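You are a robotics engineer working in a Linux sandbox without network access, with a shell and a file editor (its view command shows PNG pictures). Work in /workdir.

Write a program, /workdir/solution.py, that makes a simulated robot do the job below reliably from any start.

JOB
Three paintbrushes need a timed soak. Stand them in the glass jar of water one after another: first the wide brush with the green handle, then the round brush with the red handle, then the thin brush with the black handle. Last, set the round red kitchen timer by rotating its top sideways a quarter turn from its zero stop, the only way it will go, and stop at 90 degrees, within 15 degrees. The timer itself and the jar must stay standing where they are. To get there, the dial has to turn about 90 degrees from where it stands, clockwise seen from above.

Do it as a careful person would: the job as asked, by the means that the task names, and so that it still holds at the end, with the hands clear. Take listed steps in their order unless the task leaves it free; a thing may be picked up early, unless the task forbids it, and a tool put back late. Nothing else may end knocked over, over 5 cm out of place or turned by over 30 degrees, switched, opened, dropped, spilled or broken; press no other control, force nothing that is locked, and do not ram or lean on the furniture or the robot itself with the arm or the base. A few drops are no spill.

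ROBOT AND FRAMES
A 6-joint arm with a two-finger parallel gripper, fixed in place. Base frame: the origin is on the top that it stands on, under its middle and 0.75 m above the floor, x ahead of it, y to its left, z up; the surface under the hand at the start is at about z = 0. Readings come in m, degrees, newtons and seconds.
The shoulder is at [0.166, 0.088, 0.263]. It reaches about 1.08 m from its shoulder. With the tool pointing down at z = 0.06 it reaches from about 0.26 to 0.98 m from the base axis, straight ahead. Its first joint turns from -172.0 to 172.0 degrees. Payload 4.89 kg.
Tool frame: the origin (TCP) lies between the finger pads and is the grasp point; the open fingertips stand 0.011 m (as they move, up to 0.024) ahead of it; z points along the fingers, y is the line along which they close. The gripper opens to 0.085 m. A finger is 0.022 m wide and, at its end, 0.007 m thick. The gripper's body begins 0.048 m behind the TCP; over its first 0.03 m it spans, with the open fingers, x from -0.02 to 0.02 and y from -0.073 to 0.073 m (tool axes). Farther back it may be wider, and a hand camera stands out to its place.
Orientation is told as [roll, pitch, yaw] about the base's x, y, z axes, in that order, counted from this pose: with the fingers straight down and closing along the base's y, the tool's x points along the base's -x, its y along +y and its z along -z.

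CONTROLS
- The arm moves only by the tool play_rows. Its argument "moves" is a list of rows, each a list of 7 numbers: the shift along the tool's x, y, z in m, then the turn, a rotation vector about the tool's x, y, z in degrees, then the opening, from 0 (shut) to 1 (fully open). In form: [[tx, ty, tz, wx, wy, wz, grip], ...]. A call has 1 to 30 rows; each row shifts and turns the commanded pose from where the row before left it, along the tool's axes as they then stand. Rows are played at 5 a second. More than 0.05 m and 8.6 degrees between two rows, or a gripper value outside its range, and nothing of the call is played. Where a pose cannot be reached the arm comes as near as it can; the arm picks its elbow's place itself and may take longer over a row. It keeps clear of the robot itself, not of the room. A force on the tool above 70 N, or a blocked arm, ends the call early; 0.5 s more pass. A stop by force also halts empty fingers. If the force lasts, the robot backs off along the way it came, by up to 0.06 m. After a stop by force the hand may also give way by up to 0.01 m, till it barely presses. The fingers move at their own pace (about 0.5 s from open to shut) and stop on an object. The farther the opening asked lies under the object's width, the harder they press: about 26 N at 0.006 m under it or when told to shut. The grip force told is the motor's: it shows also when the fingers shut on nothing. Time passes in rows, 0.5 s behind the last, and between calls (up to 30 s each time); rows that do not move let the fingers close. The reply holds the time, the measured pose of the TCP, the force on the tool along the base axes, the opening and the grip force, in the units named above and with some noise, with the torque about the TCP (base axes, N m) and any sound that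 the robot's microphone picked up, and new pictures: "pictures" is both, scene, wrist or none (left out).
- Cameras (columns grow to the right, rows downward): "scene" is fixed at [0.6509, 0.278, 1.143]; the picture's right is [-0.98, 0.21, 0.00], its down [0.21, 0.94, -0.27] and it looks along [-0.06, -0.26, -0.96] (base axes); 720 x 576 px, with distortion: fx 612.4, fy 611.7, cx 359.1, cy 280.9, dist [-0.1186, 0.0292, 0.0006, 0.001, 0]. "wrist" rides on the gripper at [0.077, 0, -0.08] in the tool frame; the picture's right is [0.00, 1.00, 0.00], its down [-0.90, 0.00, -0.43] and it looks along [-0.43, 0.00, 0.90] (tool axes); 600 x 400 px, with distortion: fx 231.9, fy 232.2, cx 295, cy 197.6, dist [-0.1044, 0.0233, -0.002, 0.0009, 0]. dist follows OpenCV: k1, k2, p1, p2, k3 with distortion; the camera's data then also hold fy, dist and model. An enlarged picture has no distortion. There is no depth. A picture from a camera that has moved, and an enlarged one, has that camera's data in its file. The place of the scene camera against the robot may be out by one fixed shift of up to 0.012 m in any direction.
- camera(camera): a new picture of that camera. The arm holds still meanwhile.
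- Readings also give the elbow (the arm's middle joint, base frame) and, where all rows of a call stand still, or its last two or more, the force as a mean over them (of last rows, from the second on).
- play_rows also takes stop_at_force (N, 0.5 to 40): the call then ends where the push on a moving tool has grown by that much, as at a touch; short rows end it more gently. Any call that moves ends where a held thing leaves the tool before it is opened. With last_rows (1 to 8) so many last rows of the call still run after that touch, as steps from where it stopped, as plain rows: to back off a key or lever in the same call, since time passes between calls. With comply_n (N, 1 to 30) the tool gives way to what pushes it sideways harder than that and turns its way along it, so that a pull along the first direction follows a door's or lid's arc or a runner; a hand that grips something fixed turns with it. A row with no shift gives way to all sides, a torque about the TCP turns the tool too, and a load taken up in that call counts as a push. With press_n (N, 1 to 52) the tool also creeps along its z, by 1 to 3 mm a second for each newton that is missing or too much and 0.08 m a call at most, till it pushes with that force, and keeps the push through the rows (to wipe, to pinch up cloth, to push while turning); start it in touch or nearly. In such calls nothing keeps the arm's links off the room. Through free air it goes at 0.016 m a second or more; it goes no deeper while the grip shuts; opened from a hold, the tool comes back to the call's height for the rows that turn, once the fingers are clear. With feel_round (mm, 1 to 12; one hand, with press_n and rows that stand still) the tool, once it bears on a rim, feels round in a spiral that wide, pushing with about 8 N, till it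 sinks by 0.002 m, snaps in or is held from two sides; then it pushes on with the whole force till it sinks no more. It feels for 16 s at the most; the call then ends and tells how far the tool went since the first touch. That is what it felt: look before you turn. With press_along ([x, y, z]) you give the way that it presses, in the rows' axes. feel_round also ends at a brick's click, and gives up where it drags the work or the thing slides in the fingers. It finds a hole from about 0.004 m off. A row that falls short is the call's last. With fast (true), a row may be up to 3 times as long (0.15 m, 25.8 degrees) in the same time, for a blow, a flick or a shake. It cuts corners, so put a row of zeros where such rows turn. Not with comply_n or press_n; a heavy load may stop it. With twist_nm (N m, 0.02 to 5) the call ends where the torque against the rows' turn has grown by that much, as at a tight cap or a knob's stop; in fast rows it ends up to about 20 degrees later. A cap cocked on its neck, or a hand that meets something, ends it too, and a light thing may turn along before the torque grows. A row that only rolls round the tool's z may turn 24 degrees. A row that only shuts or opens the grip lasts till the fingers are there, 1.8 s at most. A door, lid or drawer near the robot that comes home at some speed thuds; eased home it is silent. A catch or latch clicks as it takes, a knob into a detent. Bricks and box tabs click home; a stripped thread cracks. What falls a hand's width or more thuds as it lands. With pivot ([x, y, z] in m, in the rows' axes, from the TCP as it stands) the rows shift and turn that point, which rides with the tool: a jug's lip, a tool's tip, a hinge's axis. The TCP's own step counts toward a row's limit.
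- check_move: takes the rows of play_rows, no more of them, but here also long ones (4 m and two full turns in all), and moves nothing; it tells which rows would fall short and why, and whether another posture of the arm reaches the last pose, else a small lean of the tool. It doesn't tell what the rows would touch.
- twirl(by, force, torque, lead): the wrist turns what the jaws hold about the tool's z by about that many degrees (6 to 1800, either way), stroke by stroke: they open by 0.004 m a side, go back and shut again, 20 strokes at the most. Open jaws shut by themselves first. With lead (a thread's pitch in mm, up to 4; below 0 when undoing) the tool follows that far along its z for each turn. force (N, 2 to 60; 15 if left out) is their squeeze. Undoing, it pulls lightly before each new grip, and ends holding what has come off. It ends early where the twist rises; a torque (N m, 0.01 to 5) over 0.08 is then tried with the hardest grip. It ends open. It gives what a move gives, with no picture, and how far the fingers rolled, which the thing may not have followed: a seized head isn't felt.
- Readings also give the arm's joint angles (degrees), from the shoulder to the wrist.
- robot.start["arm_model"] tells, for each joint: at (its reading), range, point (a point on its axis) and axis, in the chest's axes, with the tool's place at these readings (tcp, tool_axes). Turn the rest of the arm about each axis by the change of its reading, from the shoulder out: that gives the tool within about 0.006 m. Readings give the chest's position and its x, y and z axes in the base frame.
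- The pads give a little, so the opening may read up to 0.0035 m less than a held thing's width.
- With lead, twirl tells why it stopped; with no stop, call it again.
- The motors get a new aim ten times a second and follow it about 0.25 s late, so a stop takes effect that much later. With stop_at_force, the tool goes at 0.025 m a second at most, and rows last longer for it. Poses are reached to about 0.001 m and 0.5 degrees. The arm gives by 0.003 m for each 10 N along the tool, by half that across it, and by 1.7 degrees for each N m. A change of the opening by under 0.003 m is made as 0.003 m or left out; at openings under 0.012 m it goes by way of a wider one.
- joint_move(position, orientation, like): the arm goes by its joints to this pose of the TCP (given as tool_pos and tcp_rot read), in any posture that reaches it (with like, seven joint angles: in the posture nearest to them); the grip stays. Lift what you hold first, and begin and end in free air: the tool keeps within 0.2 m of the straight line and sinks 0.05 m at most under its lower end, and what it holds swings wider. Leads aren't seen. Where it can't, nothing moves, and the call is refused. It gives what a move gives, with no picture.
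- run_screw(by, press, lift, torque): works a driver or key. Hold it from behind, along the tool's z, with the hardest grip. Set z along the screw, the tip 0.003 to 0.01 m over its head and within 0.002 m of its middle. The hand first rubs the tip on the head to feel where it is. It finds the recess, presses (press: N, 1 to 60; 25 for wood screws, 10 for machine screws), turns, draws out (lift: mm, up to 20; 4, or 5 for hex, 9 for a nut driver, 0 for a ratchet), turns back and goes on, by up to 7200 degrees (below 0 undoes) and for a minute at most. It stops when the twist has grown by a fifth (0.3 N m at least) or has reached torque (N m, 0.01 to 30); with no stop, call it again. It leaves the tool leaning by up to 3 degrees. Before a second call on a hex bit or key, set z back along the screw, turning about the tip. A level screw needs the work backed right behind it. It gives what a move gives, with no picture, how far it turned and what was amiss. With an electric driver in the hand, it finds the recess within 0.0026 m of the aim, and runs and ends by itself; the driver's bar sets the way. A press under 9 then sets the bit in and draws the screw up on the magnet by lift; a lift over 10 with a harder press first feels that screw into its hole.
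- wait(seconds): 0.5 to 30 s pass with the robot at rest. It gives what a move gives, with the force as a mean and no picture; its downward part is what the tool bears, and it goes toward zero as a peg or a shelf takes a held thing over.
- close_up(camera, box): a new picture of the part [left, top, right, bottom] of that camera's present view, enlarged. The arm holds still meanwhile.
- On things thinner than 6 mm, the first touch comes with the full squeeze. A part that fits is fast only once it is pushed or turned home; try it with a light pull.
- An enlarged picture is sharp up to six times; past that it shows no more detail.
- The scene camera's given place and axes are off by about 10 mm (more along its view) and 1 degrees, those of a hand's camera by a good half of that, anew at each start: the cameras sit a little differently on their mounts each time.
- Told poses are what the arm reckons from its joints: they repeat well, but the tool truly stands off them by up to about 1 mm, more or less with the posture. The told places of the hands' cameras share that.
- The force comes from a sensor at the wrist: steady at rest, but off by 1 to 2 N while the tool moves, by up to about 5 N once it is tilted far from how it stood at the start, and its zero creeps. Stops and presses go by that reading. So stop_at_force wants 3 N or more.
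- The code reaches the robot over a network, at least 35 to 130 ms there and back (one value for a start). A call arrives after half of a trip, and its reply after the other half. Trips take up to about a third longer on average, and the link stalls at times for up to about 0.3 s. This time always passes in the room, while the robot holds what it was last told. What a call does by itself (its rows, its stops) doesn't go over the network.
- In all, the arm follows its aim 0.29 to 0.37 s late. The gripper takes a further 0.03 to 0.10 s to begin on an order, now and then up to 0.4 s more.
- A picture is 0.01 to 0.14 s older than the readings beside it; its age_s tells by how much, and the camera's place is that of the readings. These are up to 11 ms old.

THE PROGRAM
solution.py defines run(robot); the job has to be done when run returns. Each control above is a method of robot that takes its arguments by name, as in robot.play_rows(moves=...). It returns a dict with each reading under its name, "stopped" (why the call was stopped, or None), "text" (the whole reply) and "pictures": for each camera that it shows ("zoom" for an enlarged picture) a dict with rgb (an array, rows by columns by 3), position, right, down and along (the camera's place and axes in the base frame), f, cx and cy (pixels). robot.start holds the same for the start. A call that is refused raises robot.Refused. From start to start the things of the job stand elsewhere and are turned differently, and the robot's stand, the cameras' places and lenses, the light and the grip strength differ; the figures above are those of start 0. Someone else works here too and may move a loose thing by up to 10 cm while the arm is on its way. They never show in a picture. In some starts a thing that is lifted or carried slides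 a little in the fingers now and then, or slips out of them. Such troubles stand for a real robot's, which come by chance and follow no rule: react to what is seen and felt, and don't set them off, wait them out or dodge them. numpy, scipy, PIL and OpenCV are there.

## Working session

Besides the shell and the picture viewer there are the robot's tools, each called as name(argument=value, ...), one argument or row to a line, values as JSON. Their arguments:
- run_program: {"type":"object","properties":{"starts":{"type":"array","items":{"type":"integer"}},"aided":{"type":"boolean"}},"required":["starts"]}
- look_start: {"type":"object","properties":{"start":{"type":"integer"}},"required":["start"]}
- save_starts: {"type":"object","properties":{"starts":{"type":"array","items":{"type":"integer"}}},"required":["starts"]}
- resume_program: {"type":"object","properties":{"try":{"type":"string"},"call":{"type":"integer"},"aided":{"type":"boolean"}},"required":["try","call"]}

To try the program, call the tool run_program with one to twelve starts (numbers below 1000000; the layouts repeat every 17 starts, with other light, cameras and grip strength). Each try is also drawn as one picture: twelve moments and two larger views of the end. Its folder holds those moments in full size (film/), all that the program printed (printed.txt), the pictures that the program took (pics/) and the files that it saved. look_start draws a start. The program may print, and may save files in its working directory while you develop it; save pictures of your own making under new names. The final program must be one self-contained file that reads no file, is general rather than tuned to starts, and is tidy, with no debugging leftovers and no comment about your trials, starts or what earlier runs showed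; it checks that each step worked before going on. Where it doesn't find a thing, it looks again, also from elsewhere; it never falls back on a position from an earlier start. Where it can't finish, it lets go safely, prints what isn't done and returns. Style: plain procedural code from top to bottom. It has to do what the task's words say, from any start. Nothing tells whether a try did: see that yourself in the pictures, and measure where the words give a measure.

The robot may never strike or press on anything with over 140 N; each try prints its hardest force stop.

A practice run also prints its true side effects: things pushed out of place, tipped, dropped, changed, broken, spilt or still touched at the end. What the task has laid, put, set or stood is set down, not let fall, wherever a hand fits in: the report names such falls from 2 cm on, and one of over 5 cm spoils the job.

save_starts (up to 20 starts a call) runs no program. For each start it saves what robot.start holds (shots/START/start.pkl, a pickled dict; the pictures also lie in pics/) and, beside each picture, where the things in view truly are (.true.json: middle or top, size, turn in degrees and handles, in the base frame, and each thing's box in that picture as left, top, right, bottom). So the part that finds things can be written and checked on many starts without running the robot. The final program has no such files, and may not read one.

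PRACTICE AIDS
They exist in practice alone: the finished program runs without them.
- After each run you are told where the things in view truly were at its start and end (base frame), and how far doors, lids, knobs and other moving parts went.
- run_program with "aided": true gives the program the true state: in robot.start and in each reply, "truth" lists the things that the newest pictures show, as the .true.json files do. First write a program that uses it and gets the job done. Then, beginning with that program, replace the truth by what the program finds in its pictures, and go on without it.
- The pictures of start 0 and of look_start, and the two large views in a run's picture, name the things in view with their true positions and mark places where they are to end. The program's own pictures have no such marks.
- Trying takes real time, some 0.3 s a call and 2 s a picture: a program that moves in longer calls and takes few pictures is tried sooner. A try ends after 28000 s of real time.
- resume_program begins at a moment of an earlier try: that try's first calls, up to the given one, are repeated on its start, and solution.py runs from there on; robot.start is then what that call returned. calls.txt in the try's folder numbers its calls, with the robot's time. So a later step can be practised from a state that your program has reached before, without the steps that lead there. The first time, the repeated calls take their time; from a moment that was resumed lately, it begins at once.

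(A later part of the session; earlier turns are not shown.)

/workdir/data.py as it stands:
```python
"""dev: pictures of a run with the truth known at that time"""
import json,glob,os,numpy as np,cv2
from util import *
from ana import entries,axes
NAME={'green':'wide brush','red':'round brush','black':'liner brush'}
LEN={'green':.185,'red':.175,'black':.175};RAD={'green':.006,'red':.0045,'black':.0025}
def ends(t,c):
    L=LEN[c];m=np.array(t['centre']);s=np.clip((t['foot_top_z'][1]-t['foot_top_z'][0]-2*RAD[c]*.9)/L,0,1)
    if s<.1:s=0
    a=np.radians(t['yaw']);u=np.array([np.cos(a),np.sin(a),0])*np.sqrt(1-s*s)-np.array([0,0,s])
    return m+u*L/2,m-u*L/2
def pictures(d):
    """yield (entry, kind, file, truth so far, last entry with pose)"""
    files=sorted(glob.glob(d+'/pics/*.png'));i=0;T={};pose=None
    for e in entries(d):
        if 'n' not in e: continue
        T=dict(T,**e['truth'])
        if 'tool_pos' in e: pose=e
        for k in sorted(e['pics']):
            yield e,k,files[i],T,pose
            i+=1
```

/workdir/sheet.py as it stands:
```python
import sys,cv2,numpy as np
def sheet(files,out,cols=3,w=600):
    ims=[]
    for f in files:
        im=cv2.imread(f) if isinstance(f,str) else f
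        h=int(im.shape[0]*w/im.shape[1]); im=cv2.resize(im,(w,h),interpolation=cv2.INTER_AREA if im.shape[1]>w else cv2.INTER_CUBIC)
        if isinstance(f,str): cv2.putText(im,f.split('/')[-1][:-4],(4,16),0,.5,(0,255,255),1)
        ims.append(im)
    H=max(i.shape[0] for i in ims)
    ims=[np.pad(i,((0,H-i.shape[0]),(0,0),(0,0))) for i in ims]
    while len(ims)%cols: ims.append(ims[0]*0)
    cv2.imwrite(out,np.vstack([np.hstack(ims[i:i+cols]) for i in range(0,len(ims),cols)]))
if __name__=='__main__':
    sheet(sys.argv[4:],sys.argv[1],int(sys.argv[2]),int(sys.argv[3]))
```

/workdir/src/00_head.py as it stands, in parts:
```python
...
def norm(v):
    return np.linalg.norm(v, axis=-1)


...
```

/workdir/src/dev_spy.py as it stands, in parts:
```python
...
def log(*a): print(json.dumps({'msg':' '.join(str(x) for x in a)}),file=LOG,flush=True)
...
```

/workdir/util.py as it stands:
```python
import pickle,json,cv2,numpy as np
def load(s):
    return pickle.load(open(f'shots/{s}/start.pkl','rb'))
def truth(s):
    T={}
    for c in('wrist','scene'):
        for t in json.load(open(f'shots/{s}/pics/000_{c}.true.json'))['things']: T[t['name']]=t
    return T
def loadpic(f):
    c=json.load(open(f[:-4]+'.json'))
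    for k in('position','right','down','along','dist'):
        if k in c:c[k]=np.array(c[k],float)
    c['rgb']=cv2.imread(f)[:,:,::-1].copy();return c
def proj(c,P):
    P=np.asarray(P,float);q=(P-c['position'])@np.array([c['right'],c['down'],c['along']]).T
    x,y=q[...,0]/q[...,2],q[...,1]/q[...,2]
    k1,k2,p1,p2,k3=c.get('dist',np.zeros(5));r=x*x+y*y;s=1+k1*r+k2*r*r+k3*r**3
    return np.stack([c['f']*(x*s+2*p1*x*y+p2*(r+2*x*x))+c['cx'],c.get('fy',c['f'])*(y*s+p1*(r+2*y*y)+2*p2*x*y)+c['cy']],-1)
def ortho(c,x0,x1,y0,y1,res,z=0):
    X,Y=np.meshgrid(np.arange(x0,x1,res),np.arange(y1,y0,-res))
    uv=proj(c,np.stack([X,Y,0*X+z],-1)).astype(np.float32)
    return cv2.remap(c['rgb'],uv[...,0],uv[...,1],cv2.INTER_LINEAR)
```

View /workdir/tmp/a.png

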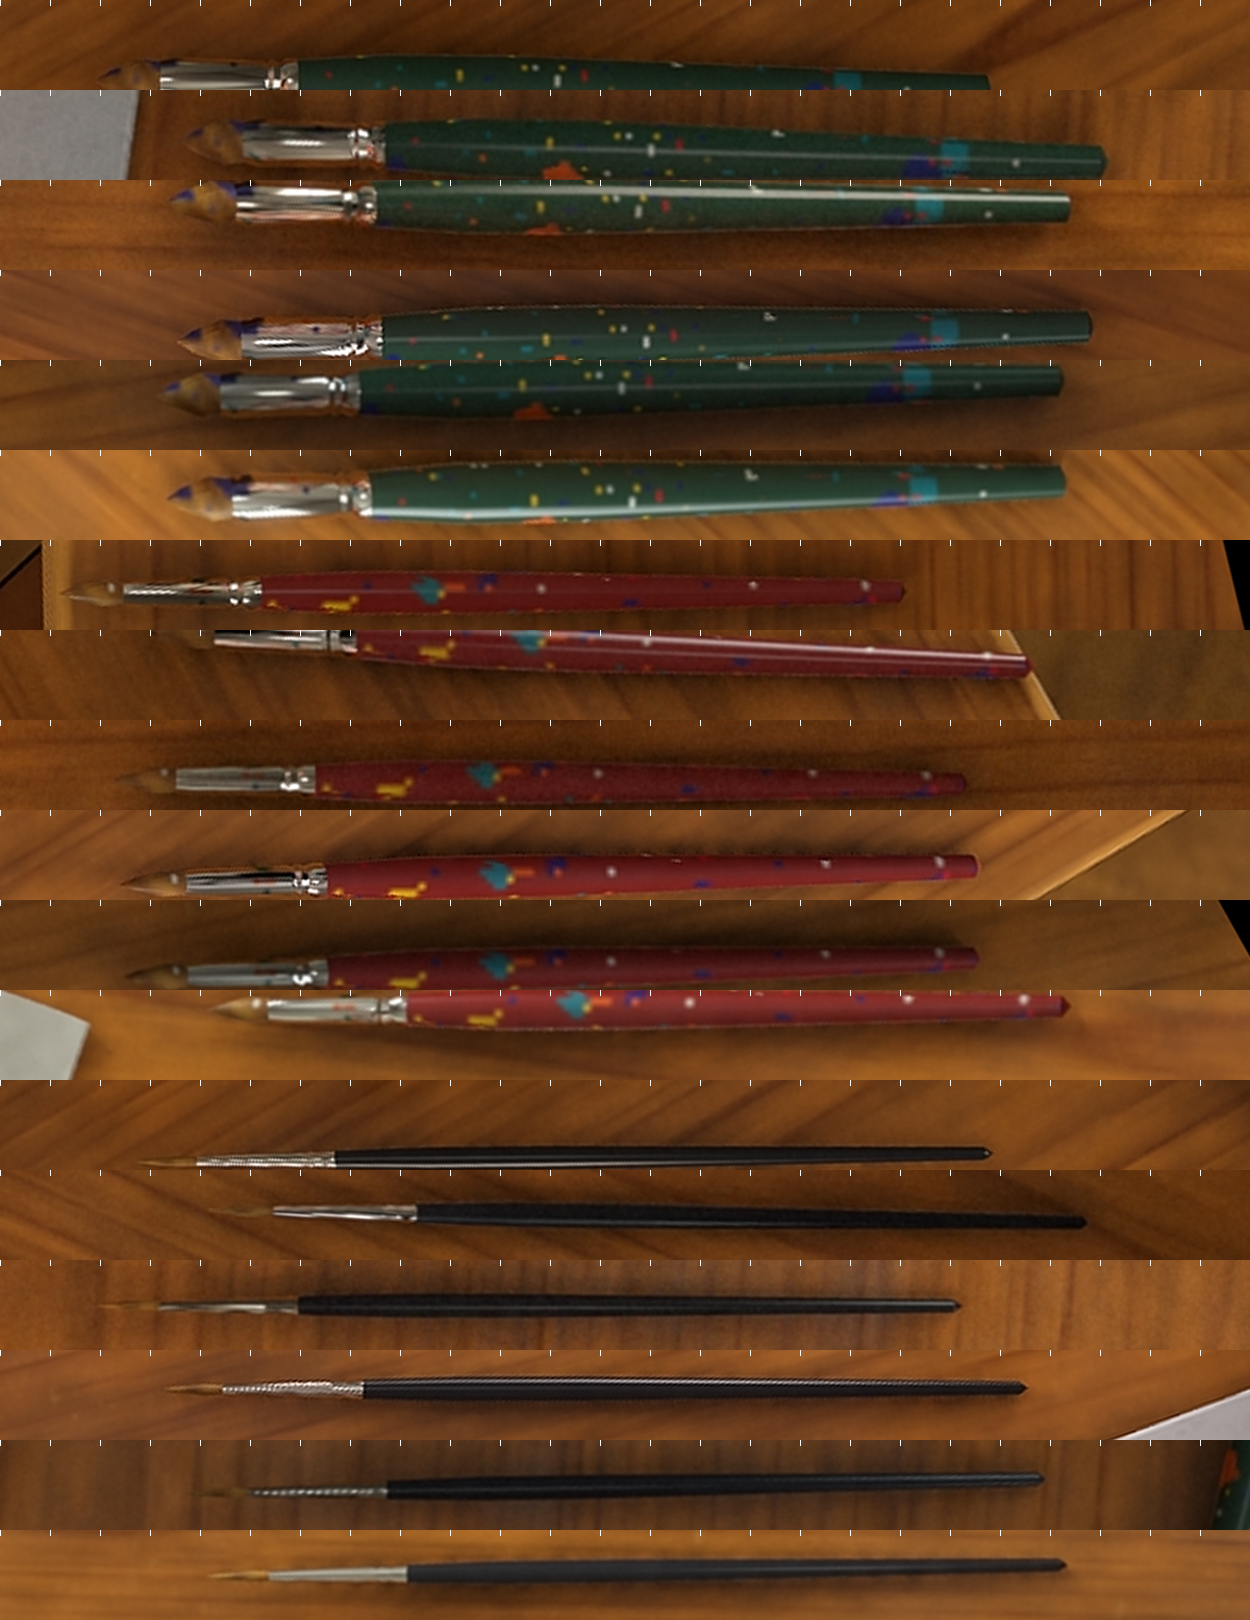

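```bash
cd /workdir && cat > tmp/colstat.py <<'EOF'
import sys;sys.path.insert(0,'.')
from data import *
from scipy import ndimage
import pickle
def samp(pic,P):
    uv=proj(pic,P).astype(np.float32);sh=uv.shape[:-1];uv=uv.reshape(-1,sh[-1],2)
    return cv2.remap(pic['rgb'],uv[...,0],uv[...,1],cv2.INTER_LINEAR).reshape(*sh,3).astype(float)
def fit(pic,tip,end,c,rng):
    u0=(end-tip)/LEN[c];a0=np.arctan2(u0[1],u0[0]);m=(tip+end)/2;best=None
    r=RAD[c]
    for da in np.radians(np.arange(-3,3.1,.5)):
        u=np.array([np.cos(a0+da),np.sin(a0+da),0]);v=np.cross([0,0,1],u)
        s,t=np.meshgrid(np.arange(-.13,.13,.001),np.arange(-rng-.01,rng+.01,.0005))
        im=samp(pic,m+s[...,None]*u+t[...,None]*v);g=np.log(im[...,0]+10)+np.log(im[...,1]+10)
        if c=='red': g=2*np.log(im[...,1]+10)
        k=int(r*1.4/.0005)+2
        e=np.clip(np.minimum(np.roll(g,k,0),np.roll(g,-k,0))-ndimage.uniform_filter1d(g,int(r*1.4/.0005)|1,0),-1,1)-.3
        e[:k]=e[-k:]=-1
        b=ndimage.uniform_filter1d(e,int((LEN[c]-.042)*1000),1,mode='constant',cval=-1);i=np.unravel_index(b.argmax(),b.shape)
        if best is None or b[i]>best[0]: best=(b[i],m+s[i]*u+t[i]*v,u)
    _,h,u=best;tip=h-u*(LEN[c]+.041)/2
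    return tip,u,best[0]
if __name__=='__main__':
  out={c:[] for c in LEN}
  for s in range(74):
    try: st=load(s)
    except: continue
    T=truth(s);pic=st['pictures']['scene']
    for c in LEN:
        if NAME[c] not in T: print('unseen',s,c);continue
        tip,u,q=fit(pic,*ends(T[NAME[c]],c),c,.035);v=np.cross([0,0,1],u)
        S=np.linspace(.05,.15,30)[:,None]
        h=np.median(samp(pic,(tip+S*u)[None]),1)[0];f=np.median(samp(pic,np.concatenate([tip+S*u+.012*v,tip+S*u-.012*v])[None]),1)[0]
        fe=np.median(samp(pic,(tip+np.linspace(.016,.038,10)[:,None]*u)[None]),1)[0]
        out[c].append((s,q,h,f,fe,tip,u))
  pickle.dump(out,open('tmp/colstat.pkl','wb'))
  for c in LEN:
    H=np.array([o[2] for o in out[c]]);F=np.array([o[3] for o in out[c]]);E=np.array([o[4] for o in out[c]])
    pc=lambda x:np.round(np.percentile(x,[0,5,50,95,100],axis=0).T,2).tolist()
    print(c,'handle',pc(H),'\n flank',pc(F));D=np.log((H+8)/(F+8));print(' dlog',pc(D),'\n dR-dG',pc(D[:,0]-D[:,1]),'dB-dG',pc(D[:,2]-D[:,1]))
    D=np.log((E+8)/(F+8));print(' ferrule dB-dR',pc(D[:,2]-D[:,0]),'dG',pc(D[:,1]))
    L=np.log(F+8);print(' wood R-G',pc(L[:,0]-L[:,1]),'B-G',pc(L[:,2]-L[:,1]))
    L=np.log(H+8);print(' abs R-G',pc(L[:,0]-L[:,1]),'B-G',pc(L[:,2]-L[:,1]))
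    print(' low',[(o[0],round(o[1],2)) for o in out[c] if o[1]<.2])
EOF
python3 tmp/colstat.py
```

```text
green handle [[22.5, 25.82, 39.0, 59.52, 70.0], [19.0, 24.0, 39.0, 56.2, 70.5], [7.0, 12.65, 24.0, 41.72, 53.0]] 
 flank [[58.0, 63.98, 94.5, 124.05, 145.0], [31.0, 35.3, 53.75, 78.7, 86.0], [10.0, 12.0, 23.0, 40.67, 43.0]]
 dlog [[-1.07, -0.95, -0.76, -0.48, -0.35], [-0.69, -0.55, -0.29, 0.01, 0.19], [-0.54, -0.4, 0.02, 0.54, 0.77]] 
 dR-dG [-0.8, -0.73, -0.49, -0.15, -0.04] dB-dG [0.06, 0.09, 0.31, 0.54, 0.61]
 ferrule dB-dR [-0.44, -0.22, 0.41, 1.07, 1.12] dG [-0.51, -0.34, 0.08, 0.7, 0.93]
 wood R-G [0.35, 0.38, 0.49, 0.59, 0.62] B-G [-0.91, -0.84, -0.68, -0.49, -0.45]
 abs R-G [-0.25, -0.2, 0.03, 0.33, 0.38] B-G [-0.64, -0.56, -0.34, -0.21, -0.18]
 low [(3, np.float64(0.17)), (8, np.float64(0.13)), (10, np.float64(0.17)), (12, np.float64(0.2)), (13, np.float64(0.11)), (20, np.float64(0.15)), (21, np.float64(0.04)), (25, np.float64(0.1)), (28, np.float64(0.04)), (30, np.float64(-0.02)), (32, np.float64(0.01)), (34, np.float64(0.19)), (35, np.float64(0.11)), (42, np.float64(0.1)), (48, np.float64(0.14)), (49, np.float64(0.19)), (55, np.float64(0.16)), (62, np.float64(0.13)), (64, np.float64(0.04)), (66, np.float64(-0.07)), (71, np.float64(0.1))]
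red handle [[38.5, 46.95, 74.25, 102.22, 119.0], [13.5, 15.82, 27.75, 43.02, 52.0], [4.5, 6.82, 16.5, 28.0, 31.5]] 
 flank [[51.5, 69.65, 99.5, 139.35, 162.5], [27.0, 35.65, 54.0, 80.52, 94.0], [7.0, 10.0, 21.0, 33.52, 40.0]]
 dlog [[-0.65, -0.49, -0.29, -0.12, -0.07], [-1.07, -0.88, -0.55, -0.35, -0.27], [-0.81, -0.63, -0.19, 0.23, 0.47]] 
 dR-dG [0.09, 0.13, 0.27, 0.39, 0.45] dB-dG [-0.03, 0.17, 0.38, 0.65, 0.75]
 ferrule dB-dR [-0.22, 0.02, 0.43, 1.05, 1.22] dG [-0.38, -0.33, -0.07, 0.62, 0.92]
 wood R-G [0.42, 0.49, 0.55, 0.61, 0.65] B-G [-0.98, -0.94, -0.79, -0.68, -0.61]
 abs R-G [0.58, 0.66, 0.83, 0.94, 0.96] B-G [-0.78, -0.63, -0.42, -0.18, -0.07]
 low [(2, np.float64(0.09)), (8, np.float64(0.12)), (9, np.float64(0.16)), (10, np.float64(0.18)), (14, np.float64(0.05)), (15, np.float64(0.16)), (24, np.float64(0.06)), (25, np.float64(0.12)), (27, np.float64(0.14)), (30, np.float64(0.08)), (36, np.float64(0.04)), (41, np.float64(-0.03)), (42, np.float64(0.13)), (44, np.float64(0.06)), (45, np.float64(0.18)), (48, np.float64(0.1)), (49, np.float64(0.18)), (55, np.float64(-0.25)), (58, np.float64(0.2)), (60, np.float64(0.19)), (61, np.float64(-0.07)), (62, np.float64(0.04)), (65, np.float64(0.09)), (66, np.float64(0.16)), (70, np.float64(0.14))]
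black handle [[26.0, 30.65, 47.0, 65.18, 88.0], [10.0, 15.32, 25.0, 37.52, 47.0], [2.0, 3.65, 11.5, 20.67, 26.5]] 
 flank [[65.0, 82.32, 113.5, 154.18, 161.0], [36.0, 43.0, 64.5, 91.2, 100.0], [13.0, 15.0, 27.0, 38.7, 43.0]]
 dlog [[-1.11, -1.01, -0.82, -0.59, -0.51], [-1.09, -0.98, -0.79, -0.6, -0.47], [-1.03, -0.9, -0.59, -0.21, -0.02]] 
 dR-dG [-0.19, -0.13, -0.01, 0.06, 0.12] dB-dG [-0.1, 0.03, 0.2, 0.44, 0.6]
 ferrule dB-dR [-0.02, 0.28, 0.64, 0.91, 1.01] dG [-0.22, -0.13, 0.17, 0.49, 0.62]
 wood R-G [0.4, 0.45, 0.53, 0.59, 0.63] B-G [-0.91, -0.87, -0.77, -0.59, -0.52]
 abs R-G [0.27, 0.39, 0.51, 0.64, 0.68] B-G [-0.84, -0.78, -0.54, -0.31, -0.05]
 low [(56, np.float64(0.11))]
```

```bash
cd /workdir && cat > tmp/colstat2.py <<'EOF'
import sys;sys.path.insert(0,'.');sys.path.insert(0,'tmp')
from colstat import *
import matplotlib
EOF
python3 -c "import matplotlib; print(matplotlib.__version__)"; cat > tmp/colstat2.py <<'EOF'
import sys;sys.path.insert(0,'.');sys.path.insert(0,'tmp')
from colstat import *
img=np.full((900,1800,3),255,np.uint8)
COL={'green':(0,150,0),'red':(0,0,255),'black':(0,0,0),'wood':(0,160,255),'fer':(255,100,0)}
prof={c:[] for c in LEN};rows=[]
for d in sorted(glob.glob('runs/010_*')):
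    P=list(pictures(d));T0={}
    for p in P[::-1]: T0.update(p[3])
    T0.update(P[6][3])
    jobs=[(d+f'/pics/00{i}_zoom.png',c,T0,.035) for c,i in(('green',1),('red',2),('black',3))]
    for e,k,f,T,pose in P:
        if 'look_at_brush' in e['stack']:
            c=min(LEN,key=lambda c:np.linalg.norm(np.array(T.get(NAME[c],{'centre':9})['centre'])-pose['tool_pos'])+(T.get(NAME[c],{'centre':[9]*3})['centre'][2]>.03));jobs.append((f,c,T,.012))
    for f,c,T,rng in jobs:
        pic=loadpic(f);tip,u,q=fit(pic,*ends(T[NAME[c]],c),c,rng);v=np.cross([0,0,1],u)
        S,t=np.meshgrid(np.linspace(.048,.15,40),np.linspace(-.5,.5,5)*RAD[c])
        L=lambda x:np.log(x.reshape(-1,3)+8)
        h=L(samp(pic,tip+S[...,None]*u+t[...,None]*v));fl=L(samp(pic,tip+S[...,None]*u+(t+np.sign(t+1e-9)*.012)[...,None]*v))
        fe=L(samp(pic,tip+(.016+(S[...,None]-.048)*.22)*u+.6*t[...,None]*v))
        w=np.median(L(pic['rgb'][:300:4,::4].astype(float)),0)
        print(d[9:],f[-13:-4],c,round(q,2),'wood',np.round([w[1],w[0]-w[1],w[2]-w[1]],2),'h',np.round(np.median(np.c_[h[:,1],h[:,0]-h[:,1],h[:,2]-h[:,1]],0),2),'fe',np.round(np.median(np.c_[fe[:,1],fe[:,0]-fe[:,1],fe[:,2]-fe[:,1]],0),2))
        for nm,x in(('wood',fl),('fer',fe),(c,h)):
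            for p in x[::2]:
                cv2.circle(img,(int(350+350*(p[0]-p[1])),int(350-350*(p[2]-p[1]))),1,COL[nm],-1)
                cv2.circle(img,(int(1250+350*(p[0]-p[1])),int(450-250*(p[1]-np.median(fl[:,1])))),1,COL[nm],-1)
for k in np.arange(-1,1.6,.5):
    for x0 in(350,1250): cv2.line(img,(int(x0+350*k),0),(int(x0+350*k),900),(200,200,200) if k else (90,90,90))
    cv2.line(img,(0,int(350-350*k)),(880,int(350-350*k)),(200,200,200) if k else (90,90,90));cv2.line(img,(900,int(450-250*k)),(1800,int(450-250*k)),(200,200,200) if k else (90,90,90))
cv2.imwrite('tmp/a.png',img)
EOF
python3 tmp/colstat2.py
```

```text
start10 /001_zoom green 0.33 wood [ 4.09  0.58 -0.92] h [ 3.9 -0.3 -0.3] fe [ 4.36  0.11 -0.19]
start10 /002_zoom red 0.31 wood [ 4.17  0.58 -0.92] h [ 3.45  1.06 -0.18] fe [ 4.5   0.16 -0.21]
start10 /003_zoom black 0.68 wood [ 4.19  0.56 -0.86] h [ 3.47  0.11 -0.05] fe [ 4.41  0.24 -0.28]
start10 021_wrist green 0.48 wood [ 4.17  0.51 -0.81] h [ 3.61  0.18 -0.47] fe [ 4.08  0.55 -0.88]
start10 041_wrist green 0.48 wood [ 4.14  0.51 -0.85] h [ 3.7  -0.05 -0.39] fe [ 4.04  0.48 -0.76]
start10 074_wrist red 0.05 wood [ 4.32  0.52 -0.82] h [ 3.92  0.59 -0.43] fe [ 4.3   0.47 -0.72]
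start10 109_wrist black 0.59 wood [ 4.37  0.54 -0.84] h [ 3.68  0.33 -0.29] fe [ 4.71  0.21 -0.25]
start15 /001_zoom green 0.28 wood [ 4.19  0.55 -0.82] h [ 3.95 -0.25 -0.25] fe [ 4.72  0.1  -0.14]
start15 /002_zoom red 0.48 wood [ 4.14  0.56 -0.85] h [ 3.66  0.61 -0.69] fe [ 3.76  0.56 -0.75]
start15 /003_zoom black 0.69 wood [ 3.99  0.56 -0.69] h [3.22 0.1  0.  ] fe [ 4.42  0.15 -0.17]
start15 020_wrist green 0.27 wood [ 4.29  0.5  -0.76] h [ 4.01 -0.25 -0.25] fe [ 4.48  0.12 -0.17]
start15 053_wrist red 0.26 wood [ 4.29  0.51 -0.76] h [ 3.89  0.55 -0.44] fe [ 3.95  0.56 -0.81]
start15 086_wrist black 0.56 wood [ 3.95  0.47 -0.49] h [ 3.14  0.23 -0.11] fe [ 4.45  0.23 -0.22]
start15 107_wrist black 0.61 wood [ 4.26  0.51 -0.77] h [ 3.62  0.14 -0.06] fe [ 4.14  0.36 -0.44]
start3 /001_zoom green 0.46 wood [ 4.43  0.51 -0.88] h [ 3.71  0.57 -0.72] fe [ 3.89  0.57 -0.71]
start3 /002_zoom red 0.32 wood [ 4.25  0.49 -0.85] h [ 3.43  1.01 -0.15] fe [ 4.44  0.11 -0.18]
start3 /003_zoom black 0.69 wood [ 4.37  0.54 -0.79] h [ 3.47  0.11 -0.04] fe [ 4.04  0.41 -0.48]
start3 020_wrist green 0.39 wood [ 4.3   0.52 -0.9 ] h [ 3.64  0.16 -0.39] fe [ 3.61  0.62 -0.73]
start3 042_wrist green 0.34 wood [ 4.23  0.59 -0.83] h [ 3.81 -0.02 -0.33] fe [ 3.81  0.5  -0.47]
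start3 076_wrist red 0.54 wood [ 4.08  0.52 -0.86] h [ 3.18  0.76 -0.58] fe [ 3.22  0.66 -0.89]
start3 095_wrist red 0.25 wood [ 4.2   0.59 -0.84] h [ 3.53  0.8  -0.28] fe [ 4.11  0.43 -0.27]
start3 129_wrist black 0.56 wood [ 4.23  0.59 -0.9 ] h [ 3.5   0.21 -0.14] fe [ 4.03  0.44 -0.54]
start3 139_wrist black 0.63 wood [ 4.14  0.6  -0.92] h [ 3.33  0.26 -0.17] fe [ 4.08  0.37 -0.44]
start4 /001_zoom green 0.45 wood [ 4.38  0.49 -0.72] h [ 3.81 -0.09 -0.25] fe [ 4.01  0.51 -0.51]
start4 /002_zoom red 0.65 wood [ 4.34  0.44 -0.68] h [ 3.54  0.98 -0.11] fe [ 4.03  0.53 -0.66]
start4 /003_zoom black 0.7 wood [ 4.48  0.51 -0.72] h [ 3.5   0.25 -0.04] fe [ 4.13  0.48 -0.44]
start4 020_wrist green 0.35 wood [ 4.65  0.43 -0.66] h [ 4.06  0.09 -0.22] fe [ 4.28  0.5  -0.64]
start4 043_wrist green 0.46 wood [ 4.52  0.44 -0.67] h [ 3.99  0.05 -0.23] fe [ 4.65  0.17 -0.13]
start4 079_wrist red 0.51 wood [ 4.47  0.48 -0.68] h [ 3.97  0.68 -0.29] fe [ 4.26  0.47 -0.61]
start4 101_wrist red 0.34 wood [ 4.58  0.43 -0.67] h [ 3.83  0.59 -0.33] fe [ 4.14  0.52 -0.68]
start4 135_wrist black 0.51 wood [ 4.67  0.38 -0.68] h [ 3.87  0.3  -0.14] fe [ 4.61  0.19 -0.17]
start5 /001_zoom green 0.56 wood [ 4.17  0.44 -0.68] h [ 3.5  -0.03 -0.32] fe [ 3.96  0.41 -0.46]
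start5 /002_zoom red 0.57 wood [ 4.16  0.5  -0.76] h [ 3.3   0.82 -0.24] fe [ 3.66  0.48 -0.75]
start5 /003_zoom black 0.61 wood [ 4.17  0.44 -0.62] h [3.4  0.02 0.04] fe [ 4.37  0.09 -0.13]
start5 020_wrist green 0.49 wood [ 4.09  0.71 -0.84] h [ 3.58  0.19 -0.38] fe [ 4.04  0.51 -0.48]
start5 054_wrist red 0.49 wood [ 4.14  0.67 -0.85] h [ 3.22  0.8  -0.33] fe [ 3.5   0.76 -0.96]
start5 076_wrist red 0.47 wood [ 4.06  0.68 -0.84] h [ 3.18  0.94 -0.42] fe [ 3.66  0.67 -0.69]
start5 110_wrist black 0.49 wood [ 4.09  0.7  -0.88] h [ 3.33  0.38 -0.17] fe [ 4.25  0.38 -0.3 ]
start7 /001_zoom green 0.66 wood [ 4.69  0.45 -0.8 ] h [ 3.83  0.09 -0.48] fe [ 4.25  0.47 -0.69]
start7 /002_zoom red 0.34 wood [ 4.64  0.46 -0.82] h [ 3.84  0.59 -0.41] fe [ 4.36  0.49 -0.87]
start7 /003_zoom black 0.59 wood [ 4.67  0.45 -0.78] h [ 3.78  0.19 -0.12] fe [ 4.42  0.46 -0.67]
start7 021_wrist green 0.43 wood [ 4.71  0.48 -0.8 ] h [ 4.23  0.   -0.35] fe [ 4.4   0.51 -0.76]
start7 040_wrist green 0.43 wood [ 4.62  0.48 -0.8 ] h [ 4.16  0.02 -0.35] fe [ 4.34  0.43 -0.46]
start7 073_wrist red 0.4 wood [ 4.65  0.45 -0.78] h [ 3.85  0.6  -0.52] fe [ 4.34  0.52 -0.93]
start7 106_wrist black 0.52 wood [ 4.7   0.48 -0.81] h [ 3.78  0.31 -0.25] fe [ 4.62  0.34 -0.48]Traceback (most recent call last):
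  File "<string>", line 1, in <module>
    import matplotlib; print(matplotlib.__version__)
    ^^^^^^^^^^^^^^^^^
ModuleNotFoundError: No module named 'matplotlib'
```

View /workdir/tmp/a.png

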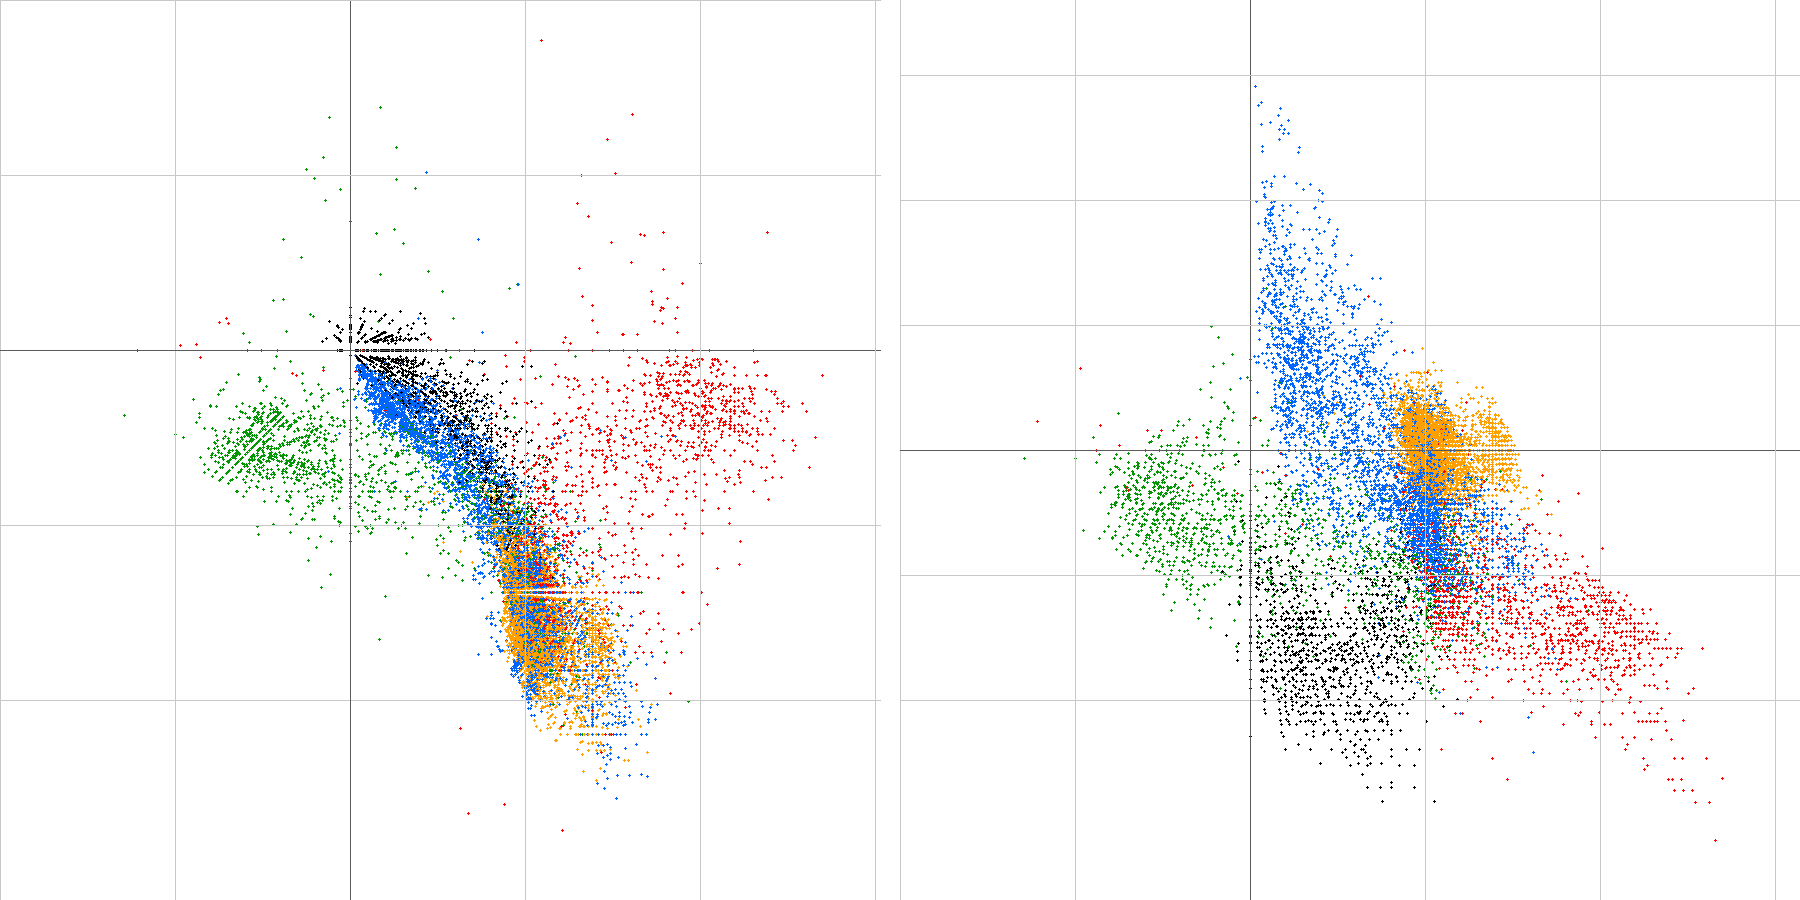

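```bash
cd /workdir && cat > tmp/jarv.py <<'EOF'
import sys;sys.path.insert(0,'.')
from data import *
from sheet import sheet
ims=[]
for d in sorted(glob.glob('runs/010_*')):
    P=list(pictures(d));got=[]
    for e,k,f,T,pose in P:
        if 'look_at_jar' in e['stack'] and k=='zoom' and len(got)<2:
            c=T['rinse jar']['centre'];pic=loadpic(f)
            im=ortho(pic,c[0]-.05,c[0]+.05,c[1]-.05,c[1]+.05,.00025,.092)[:400,:400,::-1].copy()
            for x in range(0,400,40): im[198:202,x]=255
            got.append(im)
    ims+=got
    P2=[p for p in P if p[1]=='zoom'][-2:]
    ims+=[cv2.resize(cv2.imread(p[2])[:,100:500],(400,400)) for p in P2]
sheet(ims,'tmp/a.png',4,400)
EOF
python3 tmp/jarv.py
```

```text
(no output)
```

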